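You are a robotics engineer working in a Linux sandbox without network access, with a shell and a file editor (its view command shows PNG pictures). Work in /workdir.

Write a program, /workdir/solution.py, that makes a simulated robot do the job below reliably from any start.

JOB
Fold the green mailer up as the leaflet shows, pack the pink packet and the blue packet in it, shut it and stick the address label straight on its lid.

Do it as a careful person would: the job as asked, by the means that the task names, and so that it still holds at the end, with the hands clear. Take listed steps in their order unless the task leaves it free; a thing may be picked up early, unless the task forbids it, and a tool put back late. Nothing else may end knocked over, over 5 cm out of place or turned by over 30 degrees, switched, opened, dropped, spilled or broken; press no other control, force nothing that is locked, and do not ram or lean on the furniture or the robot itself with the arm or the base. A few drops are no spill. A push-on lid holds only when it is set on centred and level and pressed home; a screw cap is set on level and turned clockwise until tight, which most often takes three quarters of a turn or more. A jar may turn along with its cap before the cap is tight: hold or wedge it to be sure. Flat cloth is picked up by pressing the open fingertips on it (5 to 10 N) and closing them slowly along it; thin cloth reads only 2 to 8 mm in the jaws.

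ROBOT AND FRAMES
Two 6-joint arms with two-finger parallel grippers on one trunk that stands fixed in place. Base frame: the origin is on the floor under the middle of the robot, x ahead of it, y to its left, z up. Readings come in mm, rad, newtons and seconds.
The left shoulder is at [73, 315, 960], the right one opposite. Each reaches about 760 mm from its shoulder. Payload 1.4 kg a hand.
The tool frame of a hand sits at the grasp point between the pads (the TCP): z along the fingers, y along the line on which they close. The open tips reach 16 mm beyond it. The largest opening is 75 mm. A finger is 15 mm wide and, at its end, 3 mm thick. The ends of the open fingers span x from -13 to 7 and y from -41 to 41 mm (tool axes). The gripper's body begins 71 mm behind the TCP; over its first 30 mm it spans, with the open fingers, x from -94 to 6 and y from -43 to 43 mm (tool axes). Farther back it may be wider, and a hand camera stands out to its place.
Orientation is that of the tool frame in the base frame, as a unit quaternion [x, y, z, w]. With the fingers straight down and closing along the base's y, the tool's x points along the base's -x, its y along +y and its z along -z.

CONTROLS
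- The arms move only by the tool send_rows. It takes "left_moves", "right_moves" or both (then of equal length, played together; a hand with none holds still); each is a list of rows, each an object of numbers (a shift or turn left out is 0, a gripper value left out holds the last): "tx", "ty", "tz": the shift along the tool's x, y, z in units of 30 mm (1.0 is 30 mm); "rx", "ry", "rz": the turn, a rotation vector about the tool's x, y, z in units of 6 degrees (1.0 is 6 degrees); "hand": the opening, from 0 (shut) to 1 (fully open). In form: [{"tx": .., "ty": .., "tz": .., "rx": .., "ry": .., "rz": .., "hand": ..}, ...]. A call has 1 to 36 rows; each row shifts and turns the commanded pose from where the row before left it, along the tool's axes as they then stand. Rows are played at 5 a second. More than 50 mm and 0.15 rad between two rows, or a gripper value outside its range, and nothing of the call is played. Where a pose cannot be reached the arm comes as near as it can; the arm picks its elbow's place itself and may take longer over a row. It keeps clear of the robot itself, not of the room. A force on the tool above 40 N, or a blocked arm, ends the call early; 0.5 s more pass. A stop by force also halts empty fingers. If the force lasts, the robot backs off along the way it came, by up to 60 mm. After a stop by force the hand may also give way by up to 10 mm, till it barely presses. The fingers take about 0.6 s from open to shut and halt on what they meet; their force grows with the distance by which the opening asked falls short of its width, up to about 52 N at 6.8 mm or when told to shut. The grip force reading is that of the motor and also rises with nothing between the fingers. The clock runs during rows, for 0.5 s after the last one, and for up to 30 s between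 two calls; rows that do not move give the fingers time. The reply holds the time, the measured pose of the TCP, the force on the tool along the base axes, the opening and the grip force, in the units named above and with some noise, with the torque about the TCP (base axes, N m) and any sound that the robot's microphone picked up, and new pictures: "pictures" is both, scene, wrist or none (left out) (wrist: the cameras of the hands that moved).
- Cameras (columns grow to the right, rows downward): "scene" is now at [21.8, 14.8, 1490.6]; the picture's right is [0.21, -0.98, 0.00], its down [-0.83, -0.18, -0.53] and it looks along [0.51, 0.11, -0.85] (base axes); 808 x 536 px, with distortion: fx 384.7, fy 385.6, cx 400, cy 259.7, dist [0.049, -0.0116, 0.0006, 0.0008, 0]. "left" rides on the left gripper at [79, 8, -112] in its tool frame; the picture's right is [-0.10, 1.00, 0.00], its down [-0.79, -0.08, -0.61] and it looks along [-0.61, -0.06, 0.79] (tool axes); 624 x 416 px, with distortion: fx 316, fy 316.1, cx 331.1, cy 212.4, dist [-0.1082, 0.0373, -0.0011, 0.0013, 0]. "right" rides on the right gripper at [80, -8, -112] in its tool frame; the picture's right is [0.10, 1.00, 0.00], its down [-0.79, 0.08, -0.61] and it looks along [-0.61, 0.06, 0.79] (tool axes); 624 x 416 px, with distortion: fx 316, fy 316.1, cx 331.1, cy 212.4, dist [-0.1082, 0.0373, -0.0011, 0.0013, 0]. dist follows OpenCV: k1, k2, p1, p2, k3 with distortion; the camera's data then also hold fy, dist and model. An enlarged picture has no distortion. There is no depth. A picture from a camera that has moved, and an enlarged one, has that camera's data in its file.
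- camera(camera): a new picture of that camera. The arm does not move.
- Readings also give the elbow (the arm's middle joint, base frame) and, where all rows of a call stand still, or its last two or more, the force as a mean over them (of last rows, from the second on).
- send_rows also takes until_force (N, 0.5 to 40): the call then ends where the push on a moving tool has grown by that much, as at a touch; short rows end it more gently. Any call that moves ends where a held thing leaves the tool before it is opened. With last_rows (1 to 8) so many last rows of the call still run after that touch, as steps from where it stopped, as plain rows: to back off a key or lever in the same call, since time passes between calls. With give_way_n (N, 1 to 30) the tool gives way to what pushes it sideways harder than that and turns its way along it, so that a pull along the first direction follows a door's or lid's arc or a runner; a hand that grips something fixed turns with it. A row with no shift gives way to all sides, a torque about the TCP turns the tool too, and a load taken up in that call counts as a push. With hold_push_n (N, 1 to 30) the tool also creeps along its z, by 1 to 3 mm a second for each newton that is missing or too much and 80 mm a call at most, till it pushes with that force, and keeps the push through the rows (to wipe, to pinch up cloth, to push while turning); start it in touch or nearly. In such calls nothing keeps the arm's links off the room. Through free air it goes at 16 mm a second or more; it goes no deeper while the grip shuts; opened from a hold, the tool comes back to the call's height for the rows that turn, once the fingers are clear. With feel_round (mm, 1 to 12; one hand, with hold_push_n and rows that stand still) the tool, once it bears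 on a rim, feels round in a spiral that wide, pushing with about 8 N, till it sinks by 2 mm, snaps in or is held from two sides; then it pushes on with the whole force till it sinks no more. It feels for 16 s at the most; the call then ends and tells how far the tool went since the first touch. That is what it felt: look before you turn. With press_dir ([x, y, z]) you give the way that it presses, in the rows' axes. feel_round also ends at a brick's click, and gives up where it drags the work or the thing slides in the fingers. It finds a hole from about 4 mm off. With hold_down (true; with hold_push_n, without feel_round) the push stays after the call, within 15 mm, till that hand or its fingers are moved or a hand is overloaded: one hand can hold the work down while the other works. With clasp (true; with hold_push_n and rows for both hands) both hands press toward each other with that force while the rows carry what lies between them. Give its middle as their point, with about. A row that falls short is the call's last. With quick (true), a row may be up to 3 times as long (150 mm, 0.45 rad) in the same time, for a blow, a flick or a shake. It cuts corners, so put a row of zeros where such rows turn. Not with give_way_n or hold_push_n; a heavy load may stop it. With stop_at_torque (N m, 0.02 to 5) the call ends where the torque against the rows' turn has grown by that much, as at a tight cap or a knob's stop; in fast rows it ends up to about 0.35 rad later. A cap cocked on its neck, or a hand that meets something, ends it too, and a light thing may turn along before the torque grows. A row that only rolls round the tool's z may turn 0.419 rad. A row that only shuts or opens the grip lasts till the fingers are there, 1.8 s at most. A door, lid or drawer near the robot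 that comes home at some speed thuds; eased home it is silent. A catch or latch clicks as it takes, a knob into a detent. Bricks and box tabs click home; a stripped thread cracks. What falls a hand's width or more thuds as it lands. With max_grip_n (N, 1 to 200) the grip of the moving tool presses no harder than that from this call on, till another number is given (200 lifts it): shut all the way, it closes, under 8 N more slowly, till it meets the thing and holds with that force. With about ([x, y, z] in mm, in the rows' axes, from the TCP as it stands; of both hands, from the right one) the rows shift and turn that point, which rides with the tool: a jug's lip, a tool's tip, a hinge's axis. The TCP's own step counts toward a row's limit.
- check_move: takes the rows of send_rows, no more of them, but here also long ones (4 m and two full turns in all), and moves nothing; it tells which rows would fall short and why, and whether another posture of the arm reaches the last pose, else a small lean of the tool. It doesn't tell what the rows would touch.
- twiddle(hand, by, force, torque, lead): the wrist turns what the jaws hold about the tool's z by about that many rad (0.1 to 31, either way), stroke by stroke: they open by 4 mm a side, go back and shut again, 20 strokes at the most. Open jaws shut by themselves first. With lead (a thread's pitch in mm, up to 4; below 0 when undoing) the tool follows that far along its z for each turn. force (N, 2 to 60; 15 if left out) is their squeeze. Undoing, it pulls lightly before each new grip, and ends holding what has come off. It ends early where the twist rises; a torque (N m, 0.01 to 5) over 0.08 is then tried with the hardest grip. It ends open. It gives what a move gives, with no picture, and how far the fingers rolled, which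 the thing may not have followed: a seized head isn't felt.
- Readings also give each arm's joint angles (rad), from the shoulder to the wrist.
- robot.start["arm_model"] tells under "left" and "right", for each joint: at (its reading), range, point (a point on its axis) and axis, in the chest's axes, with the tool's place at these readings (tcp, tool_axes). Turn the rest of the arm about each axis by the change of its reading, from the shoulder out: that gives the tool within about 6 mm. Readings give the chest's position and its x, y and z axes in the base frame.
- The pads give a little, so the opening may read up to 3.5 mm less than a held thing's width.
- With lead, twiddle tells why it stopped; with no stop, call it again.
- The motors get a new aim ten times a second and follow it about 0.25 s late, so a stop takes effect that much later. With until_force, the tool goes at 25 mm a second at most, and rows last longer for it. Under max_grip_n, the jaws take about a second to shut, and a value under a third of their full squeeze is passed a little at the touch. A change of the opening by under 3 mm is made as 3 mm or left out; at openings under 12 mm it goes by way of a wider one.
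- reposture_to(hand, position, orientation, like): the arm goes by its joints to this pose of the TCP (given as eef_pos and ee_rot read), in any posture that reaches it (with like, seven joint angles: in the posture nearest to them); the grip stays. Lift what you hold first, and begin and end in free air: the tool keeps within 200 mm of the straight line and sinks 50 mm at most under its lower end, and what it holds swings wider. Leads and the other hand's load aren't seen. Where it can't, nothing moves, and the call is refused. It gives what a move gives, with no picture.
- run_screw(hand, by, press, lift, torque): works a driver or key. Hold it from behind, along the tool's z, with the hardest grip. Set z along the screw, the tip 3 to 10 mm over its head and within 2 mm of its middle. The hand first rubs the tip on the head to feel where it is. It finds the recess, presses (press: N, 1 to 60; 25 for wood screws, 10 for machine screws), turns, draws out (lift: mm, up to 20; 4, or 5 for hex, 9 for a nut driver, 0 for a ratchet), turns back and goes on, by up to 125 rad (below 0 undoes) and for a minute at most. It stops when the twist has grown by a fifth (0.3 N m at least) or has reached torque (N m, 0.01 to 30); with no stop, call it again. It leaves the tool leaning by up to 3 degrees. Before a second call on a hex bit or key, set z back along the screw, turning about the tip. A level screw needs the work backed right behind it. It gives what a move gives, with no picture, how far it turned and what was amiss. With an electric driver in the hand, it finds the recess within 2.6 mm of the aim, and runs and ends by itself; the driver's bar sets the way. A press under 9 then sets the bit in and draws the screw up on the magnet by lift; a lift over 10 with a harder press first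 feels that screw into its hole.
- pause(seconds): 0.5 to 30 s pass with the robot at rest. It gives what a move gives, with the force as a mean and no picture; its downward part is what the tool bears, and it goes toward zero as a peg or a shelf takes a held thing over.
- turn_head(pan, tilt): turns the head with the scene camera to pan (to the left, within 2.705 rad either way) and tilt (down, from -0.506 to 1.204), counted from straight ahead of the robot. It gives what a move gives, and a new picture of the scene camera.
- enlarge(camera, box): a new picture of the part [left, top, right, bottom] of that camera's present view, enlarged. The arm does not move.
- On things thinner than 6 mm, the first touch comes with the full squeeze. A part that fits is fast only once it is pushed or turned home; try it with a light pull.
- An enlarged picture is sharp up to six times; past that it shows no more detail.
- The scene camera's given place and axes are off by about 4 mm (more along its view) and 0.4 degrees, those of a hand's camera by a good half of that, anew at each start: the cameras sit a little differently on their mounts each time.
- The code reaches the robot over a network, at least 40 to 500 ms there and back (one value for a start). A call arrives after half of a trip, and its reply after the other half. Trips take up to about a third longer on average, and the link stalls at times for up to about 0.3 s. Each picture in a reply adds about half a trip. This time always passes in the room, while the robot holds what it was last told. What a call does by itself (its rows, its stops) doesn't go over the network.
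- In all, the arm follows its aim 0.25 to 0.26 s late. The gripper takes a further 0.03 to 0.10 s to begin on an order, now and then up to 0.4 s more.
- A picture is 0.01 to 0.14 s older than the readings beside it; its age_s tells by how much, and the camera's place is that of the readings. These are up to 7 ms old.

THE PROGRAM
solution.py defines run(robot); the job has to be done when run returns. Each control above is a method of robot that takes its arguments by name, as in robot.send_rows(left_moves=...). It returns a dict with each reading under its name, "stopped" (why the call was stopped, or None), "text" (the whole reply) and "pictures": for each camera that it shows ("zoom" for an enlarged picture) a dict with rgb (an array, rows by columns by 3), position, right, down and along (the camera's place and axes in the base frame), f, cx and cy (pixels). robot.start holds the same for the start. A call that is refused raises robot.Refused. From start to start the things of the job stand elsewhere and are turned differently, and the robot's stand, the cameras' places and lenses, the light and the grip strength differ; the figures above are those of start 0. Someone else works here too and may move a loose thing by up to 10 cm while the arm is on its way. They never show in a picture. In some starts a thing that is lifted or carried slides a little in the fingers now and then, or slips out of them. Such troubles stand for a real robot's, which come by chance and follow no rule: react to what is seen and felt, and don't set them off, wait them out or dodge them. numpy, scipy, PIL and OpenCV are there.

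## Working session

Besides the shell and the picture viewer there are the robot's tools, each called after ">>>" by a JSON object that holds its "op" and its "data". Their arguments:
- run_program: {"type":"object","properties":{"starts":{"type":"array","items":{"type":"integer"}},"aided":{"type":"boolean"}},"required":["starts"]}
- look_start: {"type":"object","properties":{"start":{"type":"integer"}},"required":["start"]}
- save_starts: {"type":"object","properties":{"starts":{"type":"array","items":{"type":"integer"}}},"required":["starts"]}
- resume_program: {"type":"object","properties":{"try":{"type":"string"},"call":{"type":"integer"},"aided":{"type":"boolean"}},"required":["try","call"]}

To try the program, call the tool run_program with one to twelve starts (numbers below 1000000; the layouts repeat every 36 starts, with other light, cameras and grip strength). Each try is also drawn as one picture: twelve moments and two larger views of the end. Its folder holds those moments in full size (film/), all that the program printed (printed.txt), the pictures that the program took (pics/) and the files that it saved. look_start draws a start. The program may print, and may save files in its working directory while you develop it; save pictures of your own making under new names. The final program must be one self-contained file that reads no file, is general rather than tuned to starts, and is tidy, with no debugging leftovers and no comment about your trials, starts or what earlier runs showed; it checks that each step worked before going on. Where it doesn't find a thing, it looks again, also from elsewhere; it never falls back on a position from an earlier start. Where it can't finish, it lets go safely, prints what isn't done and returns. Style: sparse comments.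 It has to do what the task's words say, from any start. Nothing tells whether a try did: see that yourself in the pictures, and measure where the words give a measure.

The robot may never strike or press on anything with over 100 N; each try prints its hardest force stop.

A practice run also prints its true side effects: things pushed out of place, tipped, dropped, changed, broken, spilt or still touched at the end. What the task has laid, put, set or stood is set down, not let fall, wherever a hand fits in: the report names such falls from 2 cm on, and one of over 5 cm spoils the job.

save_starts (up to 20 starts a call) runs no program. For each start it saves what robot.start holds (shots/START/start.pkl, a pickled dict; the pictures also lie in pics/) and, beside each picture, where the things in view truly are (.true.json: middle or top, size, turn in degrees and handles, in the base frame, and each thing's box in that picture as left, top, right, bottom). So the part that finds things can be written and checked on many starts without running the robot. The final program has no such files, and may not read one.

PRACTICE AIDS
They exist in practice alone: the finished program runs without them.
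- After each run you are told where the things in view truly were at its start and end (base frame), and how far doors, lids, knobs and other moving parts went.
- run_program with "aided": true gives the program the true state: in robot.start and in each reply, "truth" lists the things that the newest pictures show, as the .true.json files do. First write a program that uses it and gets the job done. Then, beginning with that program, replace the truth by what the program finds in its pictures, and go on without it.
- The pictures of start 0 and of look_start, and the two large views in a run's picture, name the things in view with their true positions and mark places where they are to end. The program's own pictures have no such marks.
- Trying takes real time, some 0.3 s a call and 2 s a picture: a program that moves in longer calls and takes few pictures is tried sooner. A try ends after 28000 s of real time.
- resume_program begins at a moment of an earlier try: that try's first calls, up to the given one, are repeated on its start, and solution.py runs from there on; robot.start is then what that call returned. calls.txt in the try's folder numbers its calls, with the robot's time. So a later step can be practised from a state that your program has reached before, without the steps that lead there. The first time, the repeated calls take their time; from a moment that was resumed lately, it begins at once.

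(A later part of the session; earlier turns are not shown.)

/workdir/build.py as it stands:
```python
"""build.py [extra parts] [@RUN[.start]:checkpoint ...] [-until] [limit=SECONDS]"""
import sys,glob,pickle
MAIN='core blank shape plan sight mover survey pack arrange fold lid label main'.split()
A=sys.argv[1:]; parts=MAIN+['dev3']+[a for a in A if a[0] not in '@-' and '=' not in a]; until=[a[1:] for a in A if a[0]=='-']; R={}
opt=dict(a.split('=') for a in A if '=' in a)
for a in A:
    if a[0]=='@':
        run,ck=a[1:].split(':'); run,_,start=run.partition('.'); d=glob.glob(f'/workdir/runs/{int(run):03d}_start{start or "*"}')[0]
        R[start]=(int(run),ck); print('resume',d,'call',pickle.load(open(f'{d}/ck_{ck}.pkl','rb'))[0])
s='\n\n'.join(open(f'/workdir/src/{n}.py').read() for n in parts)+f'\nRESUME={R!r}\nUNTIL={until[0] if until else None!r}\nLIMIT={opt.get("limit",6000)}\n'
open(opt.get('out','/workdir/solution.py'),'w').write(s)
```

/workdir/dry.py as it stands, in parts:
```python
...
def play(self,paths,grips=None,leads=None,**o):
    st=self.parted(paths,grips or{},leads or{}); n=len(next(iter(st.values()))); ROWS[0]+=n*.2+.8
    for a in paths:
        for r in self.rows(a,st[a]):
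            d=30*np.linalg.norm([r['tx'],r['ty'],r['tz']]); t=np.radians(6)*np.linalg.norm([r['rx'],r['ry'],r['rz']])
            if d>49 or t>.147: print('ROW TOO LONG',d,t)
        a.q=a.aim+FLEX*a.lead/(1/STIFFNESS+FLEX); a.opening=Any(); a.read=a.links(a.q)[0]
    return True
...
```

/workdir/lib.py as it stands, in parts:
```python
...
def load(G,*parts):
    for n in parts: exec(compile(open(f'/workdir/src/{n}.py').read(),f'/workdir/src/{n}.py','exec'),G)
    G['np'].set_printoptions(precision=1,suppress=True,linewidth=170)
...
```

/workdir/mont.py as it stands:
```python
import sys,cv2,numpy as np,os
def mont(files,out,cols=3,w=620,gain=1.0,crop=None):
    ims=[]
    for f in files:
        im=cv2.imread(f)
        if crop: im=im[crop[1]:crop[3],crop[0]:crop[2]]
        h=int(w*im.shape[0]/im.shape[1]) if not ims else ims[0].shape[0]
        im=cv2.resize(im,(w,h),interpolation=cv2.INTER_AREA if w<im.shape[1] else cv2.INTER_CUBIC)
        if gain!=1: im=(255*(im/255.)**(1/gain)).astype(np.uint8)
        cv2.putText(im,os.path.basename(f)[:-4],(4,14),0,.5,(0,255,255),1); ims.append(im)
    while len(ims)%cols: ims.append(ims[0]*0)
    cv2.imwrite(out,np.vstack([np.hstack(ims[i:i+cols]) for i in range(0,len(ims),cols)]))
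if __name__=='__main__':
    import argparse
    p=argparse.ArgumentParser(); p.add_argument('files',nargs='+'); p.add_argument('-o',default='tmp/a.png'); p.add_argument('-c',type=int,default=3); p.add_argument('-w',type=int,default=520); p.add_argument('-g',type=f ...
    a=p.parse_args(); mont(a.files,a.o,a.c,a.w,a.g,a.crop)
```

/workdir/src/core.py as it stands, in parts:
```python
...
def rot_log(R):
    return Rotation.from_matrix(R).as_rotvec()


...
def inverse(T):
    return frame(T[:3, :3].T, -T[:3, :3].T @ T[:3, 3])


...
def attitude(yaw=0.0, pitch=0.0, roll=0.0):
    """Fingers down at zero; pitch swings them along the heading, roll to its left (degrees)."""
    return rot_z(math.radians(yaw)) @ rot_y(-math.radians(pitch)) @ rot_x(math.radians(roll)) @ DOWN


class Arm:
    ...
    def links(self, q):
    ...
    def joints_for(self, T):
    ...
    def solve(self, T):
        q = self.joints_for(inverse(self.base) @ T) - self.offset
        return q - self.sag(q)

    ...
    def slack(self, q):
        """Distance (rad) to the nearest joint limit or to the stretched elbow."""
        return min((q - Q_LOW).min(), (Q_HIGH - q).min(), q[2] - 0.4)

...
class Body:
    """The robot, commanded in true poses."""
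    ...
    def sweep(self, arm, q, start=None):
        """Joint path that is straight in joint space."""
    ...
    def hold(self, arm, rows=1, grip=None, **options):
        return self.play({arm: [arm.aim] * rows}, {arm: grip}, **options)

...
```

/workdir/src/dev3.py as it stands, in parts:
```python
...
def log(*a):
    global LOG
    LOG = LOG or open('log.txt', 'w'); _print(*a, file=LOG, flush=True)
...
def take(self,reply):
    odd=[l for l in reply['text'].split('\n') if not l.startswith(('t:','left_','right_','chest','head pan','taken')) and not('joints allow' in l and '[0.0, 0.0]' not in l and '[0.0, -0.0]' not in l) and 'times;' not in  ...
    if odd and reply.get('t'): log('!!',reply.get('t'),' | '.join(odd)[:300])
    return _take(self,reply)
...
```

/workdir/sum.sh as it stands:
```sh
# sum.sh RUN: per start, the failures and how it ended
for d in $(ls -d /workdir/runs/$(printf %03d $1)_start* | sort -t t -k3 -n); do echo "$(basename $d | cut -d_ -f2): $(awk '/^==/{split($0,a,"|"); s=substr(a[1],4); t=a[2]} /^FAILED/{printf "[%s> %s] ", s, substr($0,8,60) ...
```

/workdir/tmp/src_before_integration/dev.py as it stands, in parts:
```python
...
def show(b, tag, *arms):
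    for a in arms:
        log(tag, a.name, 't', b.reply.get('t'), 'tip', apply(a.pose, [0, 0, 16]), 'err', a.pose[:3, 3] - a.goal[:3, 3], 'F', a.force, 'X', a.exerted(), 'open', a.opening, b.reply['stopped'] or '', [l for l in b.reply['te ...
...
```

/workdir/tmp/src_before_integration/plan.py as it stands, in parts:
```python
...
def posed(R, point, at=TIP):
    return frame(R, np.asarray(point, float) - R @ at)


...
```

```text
truly, at the start (base frame, mm): green mailer middle [321.0, -78.0, 741.0], turned -73.0 degrees; pink packet middle [318.0, 300.0, 749.0], turned -88.0 degrees; green mailer inside top [325.0, -77.0, 743.0], turned -73.0 degrees; blue packet middle [428.0, 393.0, 749.0], turned -37.0 degrees; address label middle [453.0, -270.0, 815.0], turned -115.0 degrees; green mailer front wall middle [235.0, -104.0, 741.0], turned to 0.0 degrees (shut 90.0, open 0.0); green mailer right outer wall middle [356.0, -193.0, 741.0], turned to -0.0 degrees (shut 90.0, open 0.0); green mailer back wall middle [408.0, -51.0, 741.0], turned to -0.0 degrees (shut 90.0, open 0.0); green mailer left inner wall middle [266.0, 103.0, 741.0], turned to 0.0 degrees (shut 90.0, open 0.0); green mailer right front ear middle [268.0, -210.0, 741.0], turned to -0.0 degrees (shut 90.0, open 0.0); green mailer left back ear middle [374.0, 55.0, 741.0], turned to 0.0 degrees (shut 90.0, open 0.0); green mailer left outer wall middle [286.0, 37.0, 741.0], turned to -0.0 degrees (shut 90.0, open 0.0); green mailer right wall top middle [366.0, -226.0, 741.0], turned to 0.0 degrees (shut 90.0, open 0.0); green mailer right back ear middle [439.0, -158.0, 741.0], turned to 0.0 degrees (shut 90.0, open 0.0); green mailer left wall top middle [276.0, 70.0, 741.0], turned to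 0.0 degrees (shut 90.0, open 0.0); green mailer left front ear middle [203.0, 2.0, 741.0], turned to -0.0 degrees (shut 90.0, open 0.0)
truly, at the end (base frame, mm): green mailer middle [310.0, -66.0, 741.0], turned -78.0 degrees; pink packet middle [318.0, 300.0, 749.0], turned -88.0 degrees; green mailer inside top [314.0, -65.0, 743.0], turned -78.0 degrees; blue packet middle [428.0, 393.0, 749.0], turned -37.0 degrees; address label middle [453.0, -270.0, 815.0], turned -115.0 degrees; teal swab middle [339.0, -533.0, 755.0], turned -6.0 degrees; teal swab middle [337.0, -558.0, 755.0], turned -6.0 degrees; green mailer right inner wall middle [349.0, -251.0, 742.0], turned to 0.3 degrees (shut 90.0, open 0.0); swab rest middle [331.0, -608.0, 747.0], turned -96.0 degrees; label feeder middle [486.0, -286.0, 777.0], turned -115.0 degrees; green mailer right wall top middle [342.0, -218.0, 742.0], turned to -0.2 degrees (shut 90.0, open 0.0); green mailer right front ear middle [245.0, -193.0, 742.0], turned to 0.0 degrees (shut 90.0, open 0.0); green mailer right outer wall middle [335.0, -183.0, 742.0], turned to 0.0 degrees (shut 90.0, open 0.0); green mailer left inner wall middle [271.0, 119.0, 742.0], turned to -0.0 degrees (shut 90.0, open 0.0); green mailer right back ear middle [420.0, -157.0, 742.0], turned to 0.0 degrees (shut 90.0, open 0.0)
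truly, parts that move: green mailer front wall turns from 90 (shut) to 0 (open) degrees: 0 at the start, 0 to 0 on the way, 0 at the end; green mailer right outer wall turns from 90 (shut) to 0 (open) degrees: -0 at the start, -0 to -0 on the way, 0 at the end; green mailer back wall turns from 90 (shut) to 0 (open) degrees: -0 at the start, -0 to -0 on the way, -0 at the end; green mailer left inner wall turns from 90 (shut) to 0 (open) degrees: 0 at the start, 0 to 0 on the way, -0 at the end; green mailer right front ear turns from 90 (shut) to 0 (open) degrees: -0 at the start, -0 to -0 on the way, 0 at the end; green mailer left back ear turns from 90 (shut) to 0 (open) degrees: 0 at the start, 0 to 0 on the way, 0 at the end; green mailer left outer wall turns from 90 (shut) to 0 (open) degrees: -0 at the start, -0 to -0 on the way, 0 at the end; green mailer right wall top turns from 90 (shut) to 0 (open) degrees: 0 at the start, -0.2 to 0.1 on the way, -0.2 at the end

start 10: the program ran to its end; ended at 377 s after 151 calls; force stops 0; side effects: none; picture: runs/078_start10/film.png
truly, at the start (base frame, mm): green mailer middle [396.0, -167.0, 742.0], turned 30.0 degrees; pink packet middle [372.0, 278.0, 749.0], turned -53.0 degrees; green mailer inside top [394.0, -164.0, 743.0], turned 30.0 degrees; blue packet middle [493.0, 213.0, 749.0], turned -2.0 degrees; address label middle [415.0, -412.0, 815.0], turned -71.0 degrees; green mailer tuck flap middle [265.0, 62.0, 741.0], turned to 0.0 degrees (shut 90.0, open 0.0); green mailer right lid wing middle [394.0, 39.0, 742.0], turned to -0.0 degrees (shut 90.0, open 0.0); green mailer lid middle [307.0, -12.0, 742.0], turned to -0.0 degrees (shut 90.0, open 0.0); green mailer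 left outer wall middle [292.0, -227.0, 742.0], turned to -0.0 degrees (shut 90.0, open 0.0); green mailer left wall top middle [262.0, -244.0, 742.0], turned to -0.0 degrees (shut 90.0, open 0.0); green mailer left front ear middle [344.0, -300.0, 742.0], turned to -0.0 degrees (shut 90.0, open 0.0); green mailer left back ear middle [256.0, -145.0, 742.0], turned to -0.0 degrees (shut 90.0, open 0.0); green mailer left inner wall middle [232.0, -261.0, 742.0], turned to -0.0 degrees (shut 90.0, open 0.0); green mailer front wall middle [441.0, -246.0, 742.0], turned to -0.0 degrees (shut 90.0, open 0.0); green mailer back wall middle [351.0, -89.0, 742.0], turned to -0.0 degrees (shut 90.0, open 0.0); green mailer right back ear middle [448.0, -35.0, 742.0], turned to -0.0 degrees (shut 90.0, open 0.0)
truly, at the end (base frame, mm): green mailer middle [316.0, -41.0, 741.0], turned -80.0 degrees; pink packet middle [372.0, 278.0, 749.0], turned -53.0 degrees; green mailer inside top [320.0, -40.0, 743.0], turned -80.0 degrees; blue packet middle [495.0, 355.0, 749.0], turned -3.0 degrees; address label middle [415.0, -412.0, 815.0], turned -71.0 degrees; label feeder middle [450.0, -400.0, 777.0], turned -71.0 degrees; teal swab middle [424.0, -524.0, 755.0], turned -3.0 degrees; teal swab middle [423.0, -549.0, 755.0], turned -3.0 degrees; oil stained swab middle [421.0, -573.0, 755.0], turned -3.0 degrees; green mailer right inner wall middle [347.0, -227.0, 742.0], turned to 0.1 degrees (shut 90.0, open 0.0); teal swab middle [420.0, -598.0, 755.0], turned -3.0 degrees; swab rest middle [420.0, -598.0, 747.0], turned -93.0 degrees; teal swab middle [418.0, -623.0, 755.0], turned -3.0 degrees; green mailer right wall top middle [341.0, -193.0, 742.0], turned to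 0.0 degrees (shut 90.0, open 0.0); teal swab middle [417.0, -648.0, 755.0], turned -3.0 degrees; green mailer right front ear middle [246.0, -165.0, 742.0], turned to 0.1 degrees (shut 90.0, open 0.0)
truly, parts that move: green mailer tuck flap turns from 90 (shut) to 0 (open) degrees: 0 at the start, 0 to 0 on the way, 0 at the end; green mailer right lid wing turns from 90 (shut) to 0 (open) degrees: -0 at the start, -0 to 0.1 on the way, 0.1 at the end; green mailer lid turns from 90 (shut) to 0 (open) degrees: -0 at the start, -0 to -0 on the way, 0 at the end; green mailer left outer wall turns from 90 (shut) to 0 (open) degrees: -0 at the start, -0 to -0 on the way, 0 at the end; green mailer left wall top turns from 90 (shut) to 0 (open) degrees: -0 at the start, -0 to -0 on the way, -0 at the end; green mailer left front ear turns from 90 (shut) to 0 (open) degrees: -0 at the start, -0 to -0 on the way, 0 at the end; green mailer left back ear turns from 90 (shut) to 0 (open) degrees: -0 at the start, -0 to -0 on the way, 0 at the end; green mailer left inner wall turns from 90 (shut) to 0 (open) degrees: -0 at the start, -0 to -0 on the way, 0 at the end

start 11: the program ran to its end; ended at 656 s after 255 calls; force stops 1, the hardest at 46 N; side effects: none; picture: runs/078_start11/film.png
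truly, at the start (base frame, mm): green mailer middle [291.0, -127.0, 741.0], turned -124.0 degrees; pink packet middle [425.0, 162.0, 749.0], turned -113.0 degrees; green mailer inside top [294.0, -129.0, 743.0], turned -124.0 degrees; blue packet middle [298.0, 149.0, 749.0], turned 90.0 degrees; address label middle [215.0, -498.0, 815.0], turned -83.0 degrees; green mailer left front ear middle [279.0, 15.0, 741.0], turned to -0.0 degrees (shut 90.0, open 0.0); green mailer right back ear middle [302.0, -269.0, 741.0], turned to 0.0 degrees (shut 90.0, open 0.0); green mailer right outer wall middle [223.0, -226.0, 741.0], turned to -0.0 degrees (shut 90.0, open 0.0); green mailer right wall top middle [203.0, -255.0, 741.0], turned to 0.0 degrees (shut 90.0, open 0.0); green mailer left outer wall middle [358.0, -28.0, 741.0], turned to -0.0 degrees (shut 90.0, open 0.0); green mailer right lid wing middle [383.0, -311.0, 741.0], turned to 0.0 degrees (shut 90.0, open 0.0); green mailer left wall top middle [378.0, 1.0, 741.0], turned to 0.0 degrees (shut 90.0, open 0.0); green mailer back wall middle [366.0, -178.0, 741.0], turned to -0.0 degrees (shut 90.0, open 0.0); green mailer left inner wall middle [397.0, 29.0, 741.0], turned to 0.0 degrees (shut 90.0, open 0.0); green mailer right inner wall middle [184.0, -284.0, 741.0], turned to 0.0 degrees (shut 90.0, open 0.0); green mailer front wall middle [216.0, -76.0, 741.0], turned to 0.0 degrees (shut 90.0, open 0.0)
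truly, at the end (base frame, mm): green mailer middle [403.0, -154.0, 741.0], turned -92.0 degrees; pink packet middle [433.0, 309.0, 749.0], turned 176.0 degrees; green mailer inside top [407.0, -154.0, 743.0], turned -92.0 degrees; blue packet middle [302.0, 264.0, 749.0], turned 176.0 degrees; label feeder middle [252.0, -493.0, 777.0], turned -83.0 degrees; green mailer right front ear middle [326.0, -256.0, 773.0], turned to -38.5 degrees (shut 90.0, open 0.0); green mailer right inner wall middle [396.0, -343.0, 742.0], turned to 0.1 degrees (shut 90.0, open 0.0); green mailer right wall top middle [397.0, -308.0, 742.0], turned to -0.0 degrees (shut 90.0, open 0.0); green mailer right outer wall middle [398.0, -274.0, 742.0], turned to 0.0 degrees (shut 90.0, open 0.0); green mailer front wall middle [346.0, -152.0, 773.0], turned to 94.5 degrees (shut 90.0, open 0.0); green mailer right back ear middle [488.0, -268.0, 742.0], turned to 0.0 degrees (shut 90.0, open 0.0); mailer leaflet middle [611.0, 203.0, 873.0], turned -95.0 degrees
truly, parts that move: green mailer left front ear turns from 90 (shut) to 0 (open) degrees: -0 at the start, -68.1 to -0 on the way, -38.5 at the end; green mailer right back ear turns from 90 (shut) to 0 (open) degrees: 0 at the start, 0 to 0 on the way, 0 at the end; green mailer right outer wall turns from 90 (shut) to 0 (open) degrees: -0 at the start, -0 to -0 on the way, 0 at the end; green mailer right wall top turns from 90 (shut) to 0 (open) degrees: 0 at the start, -0.1 to 0 on the way, -0 at the end; green mailer left outer wall turns from 90 (shut) to 0 (open) degrees: -0 at the start, -0 to -0 on the way, 0 at the end; green mailer right lid wing turns from 90 (shut) to 0 (open) degrees: 0 at the start, 0 to 0 on the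 way, 0 at the end; green mailer left wall top turns from 90 (shut) to 0 (open) degrees: 0 at the start, -0.1 to 0 on the way, -0.1 at the end; green mailer back wall turns from 90 (shut) to 0 (open) degrees: -0 at the start, -0 to -0 on the way, 0 at the end
```

```bash
cd /workdir; sh sum.sh 78
```

```text
start0: [14 pack the blue packet > the blue packet is not to be seen] [15 pack the blue packet > the blue packet is not to be seen] [16 pack the blue packet > the blue packet is not to be seen] [17 pack the blue packet > the blue packet is not to be seen] [18 pack the blue packet > the blue packet is not to be seen] GAVE UP five tries to pack the blue pack @18 pack the blue packet  call 527 t 1105.5 real 1518 cpu 49
start1: [2 lift the front wall > the right arm was stopped on its way] [3 lift the front wall > a hand was stopped] [4 lift the front wall > the right arm was stopped on its way] [5 lift the front wall > a hand was stopped] [6 lift the front wall > the right arm was stopped on its way] GAVE UP five tries to lift the front wal @6 lift the front wall  call 129 t 269.0 real 311 cpu 12
start2: [1 lay the blank out > the left arm does not reach (joints [0.15, 1.39, 0.38, 1.28,] [2 lay the blank out > the left arm does not reach (joints [0.15, 1.39, 0.38, 1.28,] [3 lay the blank out > the left arm does not reach (joints [0.15, 1.39, 0.38, 1.28,] [4 lay the blank out > the left arm does not reach (joints [0.15, 1.39, 0.38, 1.28,] [5 lay the blank out > the left arm does not reach (joints [0.15, 1.39, 0.38, 1.28,] GAVE UP five tries to lay the blank out  @5 lay the blank out  call 96 t 163.8 real 215 cpu 17
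start3: [1 lay the blank out > the pink packet was moved] [2 lay the blank out > the pink packet was moved] [4 lift the front wall > a hand was stopped] [5 raise the front wall > a hand was stopped] [6 raise the front wall > a hand was stopped] [7 raise the front wall > a hand was stopped] [8 raise the front wall > the left arm does not reach (joints [0.58, 1.38, 0.25, 1.46,] [9 raise the back wall > a hand was stopped] [10 raise the back wall > a hand was stopped] GAVE UP the left arm does not reach (joi @10 raise the back wall  call 267 t 614.5 real 747 cpu 31
start4: [2 lift the front wall > a hand was stopped] [3 lift the front wall > the right arm was stopped on its way] [4 lift the front wall > a hand was stopped] [5 lift the front wall > the right arm was stopped on its way] [6 lift the front wall > a hand was stopped] GAVE UP five tries to lift the front wal @6 lift the front wall  call 175 t 372.2 real 433 cpu 16
start5: [1 lay the blank out > there is no room to slide the blank] [2 lay the blank out > there is no room to slide the blank] [3 lay the blank out > there is no room to slide the blank] [4 lay the blank out > there is no room to slide the blank] [5 lay the blank out > there is no room to slide the blank] GAVE UP five tries to lay the blank out  @5 lay the blank out  call 84 t 175.8 real 257 cpu 30
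start6: [1 lay the blank out > a hand was stopped] [3 lift the front wall > a hand was stopped] [5 raise the front wall > the blank does not slide into place] [6 raise the front wall > a hand was stopped] [7 raise the front wall > a hand was stopped] [8 raise the front wall > a hand was stopped] GAVE UP five tries to raise the front wa @9 raise the front wall  call 248 t 616.9 real 693 cpu 25
start7: [20 stick the label on > there is no room to stick the label on] GAVE UP the left arm does not reach (joi @20 stick the label on  call 618 t 1412.8 real 2039 cpu 59
start8: [4 raise the front wall > a hand was stopped] [5 raise the front wall > a hand was stopped] [6 raise the front wall > a hand was stopped] [7 raise the front wall > a hand was stopped] GAVE UP five tries to raise the front wa @7 raise the front wall  call 195 t 398.1 real 486 cpu 19
start9: [2 lift the front wall > the right arm was stopped on its way] [3 lift the front wall > the right arm was stopped on its way] [4 lift the front wall > the right arm was stopped on its way] [5 lift the front wall > the right arm was stopped on its way] [6 lift the front wall > the right arm was stopped on its way] GAVE UP five tries to lift the front wal @6 lift the front wall  call 105 t 203.7 real 244 cpu 13
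start10: [2 lift the front wall > the right arm was stopped on its way] [3 lift the front wall > the right arm was stopped on its way] [4 lift the front wall > the right arm was stopped on its way] [5 lift the front wall > the right arm was stopped on its way] [6 lift the front wall > the right arm was stopped on its way] GAVE UP five tries to lift the front wal @6 lift the front wall  call 145 t 361.4 real 414 cpu 15
start11: [4 raise the front wall > a hand was stopped] [6 raise the back wall > there is no room to move the box] [7 raise the back wall > there is no room to move the box] [8 raise the back wall > there is no room to move the box] [9 raise the back wall > there is no room to move the box] [10 raise the back wall > there is no room to move the box] GAVE UP five tries to raise the back wal @10 raise the back wall  call 252 t 603.0 real 790 cpu 59
```

```bash
cd /workdir; for s in 1 4 9 10; do echo "-- $s"; grep -A6 -m1 "== 2 lift" runs/078_start$s/log.txt | cut -c1-330 | grep -v "^  look\|^\*\|^=="; done; for s in 3 6 8 11; do echo "-- $s"; grep -B3 "^FAILED a hand" runs/078_start$s/log.txt | cut -c1-260 | grep -v "^FAILED\|^--\|look\|glance" | head -9; done
```

```text
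-- 1
  plan lift the front wall [1, 45, 0] {}
!! 229.9 stops so far: 1 | stopped in row 17 (right hand): the arm was blocked (arm near the robot's body); the commanded pose is now the measured one
FAILED the right arm was stopped on its way
!! 232.0 stops so far: 1
!! 235.9 stops so far: 1
-- 4
  plan lift the front wall [1, 47, 9] {}
!! 322.7 right hand out of reach, approached as far as the arm can: row 7 (row 7: the arm would meet the robot's body; short by 13.0 mm and 0.035 rad)
FAILED a hand was stopped
-- 9
  plan lift the front wall [1, 49, 6] {}
!! 170.5 stops so far: 1 | stopped in row 15 (right hand): the arm was blocked (arm near the robot's body); the commanded pose is now the measured one
FAILED the right arm was stopped on its way
!! 172.4 stops so far: 1
!! 175.6 stops so far: 1
-- 10
  plan lift the front wall [1, 51, -5] {}
!! 320.4 stops so far: 1 | stopped in row 16 (right hand): the arm was blocked (arm near the robot's body); the commanded pose is now the measured one
FAILED the right arm was stopped on its way
!! 322.9 stops so far: 1
!! 326.9 stops so far: 1
-- 3
* s048 nudged [374, -65, 742] -93  open [0.0, 72.4]
* s049 shut [375, -65, 741] -93  open [0.0, 71.2]
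!! 327.1 stops so far: 1, the hardest at 40 N | stopped in row 11 (right hand): the force on the tool passed its limit at 40 N (the readings are from after the stop); the commanded pose is now the measured one
!! 375.9 stops so far: 1, the hardest at 40 N
!! 377.7 stops so far: 2, the hardest at 52 N | stopped in row 3 (right hand): the force on the tool passed its limit at 52 N (the readings are from after the stop); the commanded pose is now the measured one
!! 411.4 stops so far: 2, the hardest at 52 N
!! 413.3 stops so far: 3, the hardest at 52 N | stopped in row 3 (right hand): the force on the tool passed its limit at 40 N (the readings are from after the stop); the commanded pose is now the measured one
!! 445.7 stops so far: 3, the hardest at 52 N
!! 447.6 stops so far: 4, the hardest at 52 N | stopped in row 3 (right hand): the force on the tool passed its limit at 40 N (the readings are from after the stop); the commanded pose is now the measured one
-- 6
  find s036 blue [430, 454, 747] 2 1.28 true [434, 449, 749] -179
  plan slide the blank [6, 0, 0, 0, 0, 0, 0, 0] {}
!! 180.0 right hand out of reach, approached as far as the arm can: row 16 (row 16: the arm would meet the robot's body; short by 5.0 mm and 0.0 rad)
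== 3 lift the front wall | call 107 t 221.8 real 269 cpu 10
  plan lift the front wall [1, 45, 0] {}
!! 227.7 right hand out of reach, approached as far as the arm can: row 1 (row 1: the arm would meet the robot's body; short by 5.0 mm and 0.0 rad)
!! 537.9 stops so far: 1, the hardest at 42 N | stopped in row 1 (right hand): the force on the tool passed its limit at 42 N (the readings are from after the stop); the commanded pose is now the measured one
!! 540.0 stops so far: 2, the hardest at 43 N | stopped in row 5 (right hand): the force on the tool passed its limit at 43 N (the readings are from after the stop); the commanded pose is now the measured one
!! 570.8 stops so far: 2, the hardest at 43 N
-- 8
  plan raise the front wall [38, 37, -27, 41, 17, 108] {}
!! 324.6 stops so far: 1, the hardest at 48 N | stopped in row 3 (right hand): the force on the tool passed its limit at 48 N (the readings are from after the stop); the commanded pose is now the measured one
!! 353.1 stops so far: 1, the hardest at 48 N
!! 354.6 stops so far: 2, the hardest at 48 N | stopped in row 3 (right hand): the force on the tool passed its limit at 46 N (the readings are from after the stop); the commanded pose is now the measured one
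!! 383.5 stops so far: 2, the hardest at 48 N
!! 385.0 stops so far: 3, the hardest at 48 N | stopped in row 3 (right hand): the force on the tool passed its limit at 46 N (the readings are from after the stop); the commanded pose is now the measured one
!! 413.4 stops so far: 3, the hardest at 48 N
!! 415.0 stops so far: 4, the hardest at 48 N | stopped in row 3 (right hand): the force on the tool passed its limit at 43 N (the readings are from after the stop); the commanded pose is now the measured one
-- 11
  plan raise the front wall [29, 21, -25, 41, 8, 52] {'right room': (1, 0)}
!! 479.8 stops so far: 1, the hardest at 46 N | stopped in row 3 (right hand): the force on the tool passed its limit at 46 N (the readings are from after the stop); the commanded pose is now the measured one
```

```bash
cd /workdir; sed -i "s/'chest','head pan','taken'))/'chest','head pan','taken','stops so far'))/" src/dev3.py; cat > show.sh <<'EOF'
# show.sh RUN START FROM [TO] [all]: log of steps FROM..TO
awk -v a=$3 -v b=${4:-$3} '/^==/{n=$2} n>=a&&n<=b' /workdir/runs/$(printf %03d $1)_start$2/log.txt | grep -v '^!! [0-9.]* stops so far[^|]*$' | ( [ -n "$5" ] && cat || grep -v "^     [lr] miss" ) | sed 's/stops so far[^|]*| //; s/; the commanded pose is now.*//' | cut -c1-${W:-200}
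EOF
sh show.sh 78 8 3 4 all; sh show.sh 78 6 6 6 all; sh show.sh 78 0 3 3 all | head -12
```

```text
== 3 raise the front wall | call 108 t 212.7 real 253 cpu 10
  elsewhere raise the front wall -25.0 13.0 [ 22. -28.  15.]
  course [(49, [[439, -22, -76]])]
  plan slide the blank [6, 1, 0, 0, 0, 0, 0, 0] {}
  look s039 341 0 [382, -30, 740] -78 true [386, -32, 742] -78 
  course [(66, [[439, -22, -76]])]
  plan raise the front wall [39, 37, -27, 41, 18, 109] {}
  glance s040 267 10 [382, -30, 740] -78 true [386, -32, 741] -78 front=7
     r miss [ 2.  -2.7  1.9] F [ 3.3  0.1 -0. ] extra [0.3] read [ 4.  -2.3 -1.4]
     r miss [-26.1   5.3  13.3] F [ 3.6  0.1 -0. ] extra [-2.7] read [0.5 1.4 0.8]
     r miss [-9.9  9.3 10.6] F [ 3.6  0.1 -0. ] extra [-3.9] read [-1.1 -2.  -1.7]
     r miss [-1.1  7.5  8.2] F [ 3.6  0.1 -0. ] extra [-4.] read [-1.1 -1.5 -0.1]
     r miss [3.7 4.8 6. ] F [ 3.6  0.1 -0. ] extra [-3.6] read [1.  0.7 0.9]
     r miss [-2.4  4.7  8.1] F [ 3.6  0.1 -0. ] extra [-3.9] read [-0.6  0.8 -0.1]
     r miss [2.5 5.8 6.1] F [ 3.6  0.1 -0. ] extra [-3.6] read [0.6 0.7 0.5]
     r miss [-10.7   0.4   8.1] F [ 4.6  0.3 -0. ] extra [-4.9] read [ 2.1 -0.8  0.1]
     r miss [-3.1 -1.2  7.4] F [ 4.6  0.3 -0. ] extra [-5.] read [-0.7  2.8  0.1]
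     r miss [ 0.4 -1.   6.5] F [ 4.6  0.3 -0. ] extra [-4.9] read [ 2.1 -0.6  0.4]
     r miss [-0.5 -2.7  7. ] F [ 4.6  0.3 -0. ] extra [-5.] read [2.  0.4 1. ]
     r miss [ 0.3 -4.6  7.9] F [ 4.6  0.4 -0. ] extra [-4.9] read [2.  0.3 0.9]
     r miss [-0.1 -8.5  7.6] F [ 4.6  0.4 -0. ] extra [-4.9] read [1.3 0.9 0.2]
     r miss [ -3.7 -13.1   1.2] F [ 9.   0.8 -0. ] extra [-5.] read [ 2.6  0.4 -0.1]
     r miss [ -5.1 -10.4  -4.6] F [ 9.6  0.9 -0. ] extra [-5.] read [ 2.3  1.4 -1. ]
     r miss [ -6.3  -8.8 -10.7] F [ 9.6  0.9 -0. ] extra [-5.] read [0.6 0.6 0.2]
     r miss [ -6.4  -9.1 -11.4] F [ 9.6  0.9 -0. ] extra [-5.] read [-2.   0.3  0.9]
     r miss [ -5.5  -5.3 -12.6] F [ 9.6  0.9 -0. ] extra [-5.] read [ 1.9  1.3 -0.3]
     r miss [ -5.5  -5.3 -12.6] F [ 9.6  0.9 -0. ] extra [-5.] read [1.3 0.8 0.3]
     r miss [ -5.5  -5.3 -12.6] F [ 9.6  0.9 -0. ] extra [-5.] read [1.2 1.2 0. ]
     r miss [ -5.5  -5.3 -12.6] F [ 9.6  0.9 -0. ] extra [-5.] read [1.3 1.3 0.1]
     r miss [ -5.5  -5.3 -12.6] F [ 9.6  0.9 -0. ] extra [-5.] read [1.4 1.2 0.3]
     r miss [ -5.5  -5.3 -12.6] F [ 9.6  0.9 -0. ] extra [-5.] read [1.3 1.1 0.3]
* s041 front [387, -31, 741] -78 front=9 open [0.0, 28.0]
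  look s042 342 0 [383, -30, 740] -78 true [387, -32, 741] -78 
== 4 raise the front wall | call 154 t 308.4 real 383 cpu 14
  plan raise the front wall [38, 37, -27, 41, 17, 108] {}
  glance s043 265 11 [383, -30, 740] -78 true [387, -32, 741] -78 front=9
!! 324.6 stopped in row 3 (right hand): the force on the tool passed its limit at 48 N (the readings are from after the stop)
FAILED a hand was stopped
* s044 failed [387, -32, 741] -78 front=9 open [0.0, 28.0]
  look s045 340 0 [382, -29, 740] -78 true [387, -31, 742] -78 
== 6 raise the front wall | call 203 t 517.0 real 583 cpu 20
  plan raise the front wall [39, 37, -26, 41, 18, 110] {}
  glance s060 260 2 [382, -22, 740] -81 true [387, -23, 741] -81 front=8
!! 537.9 stopped in row 1 (right hand): the force on the tool passed its limit at 42 N (the readings are from after the stop)
!! 540.0 stopped in row 5 (right hand): the force on the tool passed its limit at 43 N (the readings are from after the stop)
FAILED a hand was stopped
* s061 failed [387, -23, 741] -81 front=8 open [0.0, 27.9]
  look s062 337 0 [383, -22, 740] -81 true [387, -23, 742] -81 
== 3 raise the front wall | call 102 t 253.9 real 304 cpu 11
  plan raise the front wall [34, 38, -25, 39, 12, 67] {}
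  glance s036 262 5 [390, 4, 740] -87 true [395, 4, 741] -87 front=12
     r miss [-0.4  0.   0.1] F [1.7 0.  0. ] extra [-0.1] read [4.  0.8 0.2]
     r miss [ 0.1  0.5 -0.8] F [3.6 0.1 0. ] extra [-0.] read [ 5.7 -0.5 -1.6]
     r miss [ 4.3 -1.5 -0.9] F [3.6 0.1 0. ] extra [0.5] read [5.1 0.7 0.4]
     r miss [ 0.6 -1.4 -1.9] F [3.6 0.1 0. ] extra [0.5] read [ 3.5 -0.  -0.8]
     r miss [ 3.2 -3.8 -1.3] F [ 3.6  0.1 -0. ] extra [0.9] read [ 5.5 -2.1 -0.1]
     r miss [-5.5 -5.6 -1.1] F [3.6 0.1 0. ] extra [0.2] read [4.7 2.4 1.4]
     r miss [-6.3 -6.1 -0. ] F [3.6 0.1 0. ] extra [-0.5] read [2.6 2.5 0.7]
     r miss [-5.9 -5.9 -0.7] F [3.6 0.1 0. ] extra [-1.3] read [1.5 1.7 0.7]
     r miss [ 0.5 -5.4 -0.8] F [4.6 0.3 0. ] extra [-1.2] read [ 3.9 -0.5 -0.4]
```

```bash
cd /workdir; python3 mont.py runs/078_start8/s044* runs/078_start6/s061* runs/078_start8/s03[567]* runs/078_start0/s03[34]* runs/078_start3/s0{48,49}* -c 3 -w 520
```

```text
(no output)
```

View /workdir/tmp/a.png

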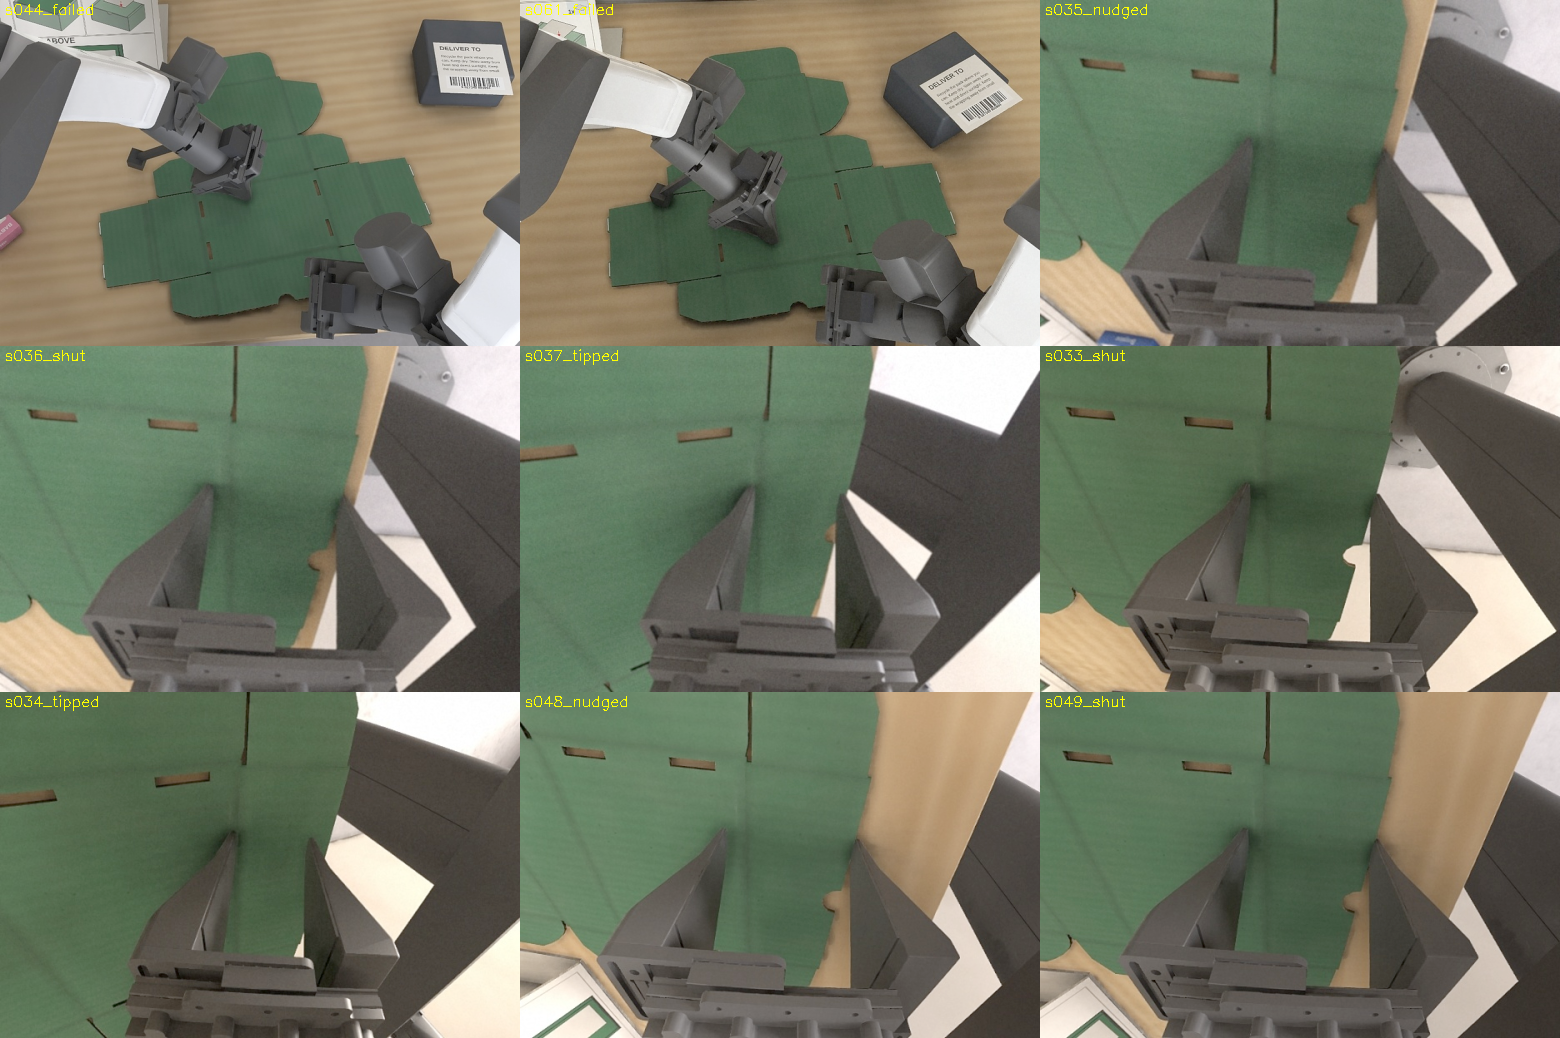

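```bash
cd /workdir; cat > src/k1.py <<'EOF'
def run(robot):
    b=Body(robot); R,L=b.right,b.left; rnd=np.random.default_rng(1); out=[]
    for a,p in((L,[250,430,1100]),(R,[420,-200,950])): b.play({a:b.sweep(a,a.solve(posed(attitude(0,20),p)))})
    def row(A,Bp,h):
        s=inverse(A)@Bp; return dict(zip(("tx","ty","tz","rx","ry","rz","hand"),np.r_[s[:3,3]/30,np.degrees(rot_log(s[:3,:3]))/6,h].tolist()))
    for h in (0,1):
      b.hold(R,4,h); n=0
      while n<300:
        Rm=attitude(*rnd.uniform([-120,-25,-50],[150,70,50])); y,z=rnd.uniform([-520,725],[100,900 if n%3 else 780])
        Ts=[]
        for x in range(440,150,-8):
            T=posed(Rm,[x,y,z])
            if R.slack(R.joints_for(T))<0.03:
                if Ts: break
                continue
            Ts.append(T)
        if len(Ts)<8: continue
        qs=np.linspace(R.aim,R.joints_for(Ts[0]),5)[1:-1]; Ts=[R.links(q)[0] for q in qs]+Ts[:33]
        r=robot.check_move(right_moves=[row(A,Bp,h) for A,Bp in zip([R.sent]+Ts,Ts)]); out.append((h,Ts,r['text'])); n+=1
    pickle.dump(out,open('body.pkl','wb'))
EOF
python3 build.py k1
```

```text
(no output)
```

>>> {"op": "run_program", "data": {"starts": [0], "aided": true}}

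```text
start 0: the program ran to its end; ended at 268 s after 604 calls; force stops 0; side effects: none; picture: runs/079_start0/film.png
truly, at the start (base frame, mm): green mailer middle [430.0, 100.0, 742.0], turned -122.0 degrees; pink packet middle [414.0, 411.0, 749.0], turned 113.0 degrees; green mailer inside top [434.0, 97.0, 743.0], turned -122.0 degrees; blue packet middle [561.0, 435.0, 749.0], turned -86.0 degrees; address label middle [653.0, -192.0, 815.0], turned -121.0 degrees; green mailer right inner wall middle [331.0, -62.0, 742.0], turned to -0.0 degrees (shut 90.0, open 0.0); green mailer right wall top middle [349.0, -32.0, 742.0], turned to -0.0 degrees (shut 90.0, open 0.0); green mailer right front ear middle [296.0, 51.0, 742.0], turned to -0.0 degrees (shut 90.0, open 0.0); green mailer right outer wall middle [368.0, -3.0, 742.0], turned to -0.0 degrees (shut 90.0, open 0.0); green mailer right back ear middle [448.0, -42.0, 742.0], turned to -0.0 degrees (shut 90.0, open 0.0); green mailer front wall middle [354.0, 147.0, 742.0], turned to -0.0 degrees (shut 90.0, open 0.0); green mailer back wall middle [508.0, 52.0, 742.0], turned to -0.1 degrees (shut 90.0, open 0.0); green mailer right lid wing middle [531.0, -80.0, 742.0], turned to -0.0 degrees (shut 90.0, open 0.0); green mailer left front ear middle [413.0, 241.0, 742.0], turned to -0.0 degrees (shut 90.0, open 0.0); green mailer lid middle [583.0, 6.0, 742.0], turned to 0.0 degrees (shut 90.0, open 0.0); green mailer left outer wall middle [493.0, 202.0, 742.0], turned to -0.0 degrees (shut 90.0, open 0.0)
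truly, at the end (base frame, mm): green mailer middle [430.0, 100.0, 742.0], turned -122.0 degrees; pink packet middle [414.0, 411.0, 749.0], turned 113.0 degrees; green mailer inside top [434.0, 97.0, 743.0], turned -122.0 degrees; blue packet middle [561.0, 435.0, 749.0], turned -86.0 degrees; address label middle [653.0, -192.0, 815.0], turned -121.0 degrees; green mailer right inner wall middle [331.0, -62.0, 742.0], turned to -0.0 degrees (shut 90.0, open 0.0); green mailer right back ear middle [448.0, -42.0, 742.0], turned to -0.0 degrees (shut 90.0, open 0.0); green mailer right lid wing middle [531.0, -80.0, 742.0], turned to -0.0 degrees (shut 90.0, open 0.0); green mailer right wall top middle [349.0, -32.0, 742.0], turned to -0.0 degrees (shut 90.0, open 0.0); green mailer right outer wall middle [368.0, -3.0, 742.0], turned to -0.0 degrees (shut 90.0, open 0.0); label feeder middle [685.0, -211.0, 777.0], turned -121.0 degrees; teal swab middle [582.0, -427.0, 755.0], turned 4.0 degrees; green mailer lid middle [583.0, 6.0, 742.0], turned to 0.0 degrees (shut 90.0, open 0.0); green mailer back wall middle [508.0, 52.0, 742.0], turned to -0.1 degrees (shut 90.0, open 0.0); green mailer right front ear middle [296.0, 51.0, 742.0], turned to -0.0 degrees (shut 90.0, open 0.0); teal swab middle [583.0, -452.0, 755.0], turned 4.0 degrees
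truly, parts that move: green mailer right inner wall turns from 90 (shut) to 0 (open) degrees: -0 at the start, -0 to -0 on the way, -0 at the end; green mailer right wall top turns from 90 (shut) to 0 (open) degrees: -0 at the start, -0 to -0 on the way, -0 at the end; green mailer right front ear turns from 90 (shut) to 0 (open) degrees: -0 at the start, -0 to -0 on the way, -0 at the end; green mailer right outer wall turns from 90 (shut) to 0 (open) degrees: -0 at the start, -0 to -0 on the way, -0 at the end; green mailer right back ear turns from 90 (shut) to 0 (open) degrees: -0 at the start, -0 to -0 on the way, -0 at the end; green mailer front wall turns from 90 (shut) to 0 (open) degrees: -0 at the start, -0 to -0 on the way, -0 at the end; green mailer back wall turns from 90 (shut) to 0 (open) degrees: -0.1 at the start, -0.1 to -0.1 on the way, -0.1 at the end; green mailer right lid wing turns from 90 (shut) to 0 (open) degrees: -0 at the start, -0 to -0 on the way, -0 at the end
```

```bash
cd /workdir; python3 -c "
import pickle,collections,re
o=pickle.load(open('runs/079_start0/body.pkl','rb'))
for h,T,t in o[:3]: print(t[:420]); print()
print(collections.Counter('body' in t for h,T,t in o))"; sh show.sh 78 0 13 14 | grep -v "^!!" | head -32
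```

```text
right hand would fall short: row 17, 18, 19, 20, 21, 22, 23, 24, 25, 26, 27, 28, 29, 30 (row 17: the arm would meet the robot's body; short by 5.0 mm and 0.0 rad; no clear posture reaches the last pose from here)

right hand would fall short: row 22, 23, 24, 25, 26, 27, 28, 29, 30, 31, 32, 33, 34, 35, 36 (row 22: the arm would meet the robot's body; short by 9.0 mm and 0.0 rad; no clear posture reaches the last pose from here)

right hand would fall short: row 31, 32, 33, 34, 35, 36 (row 31: the arm would meet the robot's body; short by 7.0 mm and 0.0 rad; no clear posture reaches the last pose from here)

Counter({True: 373, False: 227})
== 13 pack the pink packet | call 406 t 910.3 real 1323 cpu 41
  look s072 254 82 [392, 0, 740] -86 true [397, 2, 741] -86 
  find s073 pink [410, 412, 749] 113 1.58 true [414, 411, 749] 113
  find s074 pink [410, 412, 749] 112 1.58 true [414, 411, 749] 113
  plan carry the pink packet [-1, 180, 0, 21, 13, 5, 32] {}
  hover s075 pink [412, 410, 749] 112 1.47 true [414, 411, 749] 113
* s076 set [397, 2, 741] -86  open [49.6, 0.0]
  find s077 pink [399, -30, 757] -176 1.08 true [403, -29, 752] -177
  look s078 246 79 [392, 0, 740] -86 true [397, 2, 741] -86 
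  look s079 255 81 [391, 3, 740] -87 true [397, 2, 741] -86 
== 14 pack the blue packet | call 429 t 950.6 real 1369 cpu 42
  look s080 261 75 [391, 3, 740] -87 true [397, 2, 741] -86 
  find s081 blue [558, 435, 749] 93 1.48 true [561, 435, 749] -86
  find s082 blue [557, 435, 749] 93 1.48 true [561, 435, 749] -86
  plan carry the blue packet [-1, 0, 0, 21, 13, 5, 32] {}
  hover s083 blue [559, 431, 749] 93 1.19 true [561, 435, 749] -86
* s084 set [397, 2, 741] -86  open [49.4, 0.0]
  find s085 blue [417, 21, 757] 39 0.18 true [398, 36, 752] -178
  find s086 blue [419, 28, 749] -152 0.16 true [398, 36, 752] -178
  find s087 blue [219, 28, 749] 4 0.00 true [398, 36, 752] -178
  find s088 blue [219, 28, 749] 4 0.00 true [398, 36, 752] -178
  find s089 blue [407, 17, 749] 4 0.11 true [398, 36, 752] -178
  find s090 blue [399, 23, 749] 160 0.10 true [398, 36, 752] -178
  find s091 blue [399, 38, 749] 178 0.18 true [398, 36, 752] -178
  find s092 blue [355, 32, 749] 76 0.10 true [398, 36, 752] -178
  find s093 blue [431, 27, 749] -128 0.15 true [398, 36, 752] -178
  find s094 blue [401, 23, 749] -152 0.11 true [398, 36, 752] -178
FAILED the blue packet is not to be seen
* s095 failed [397, 2, 741] -86  open [0.0, 0.0]
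  look s096 265 60 [392, 1, 740] -86 true [397, 2, 741] -86 
```

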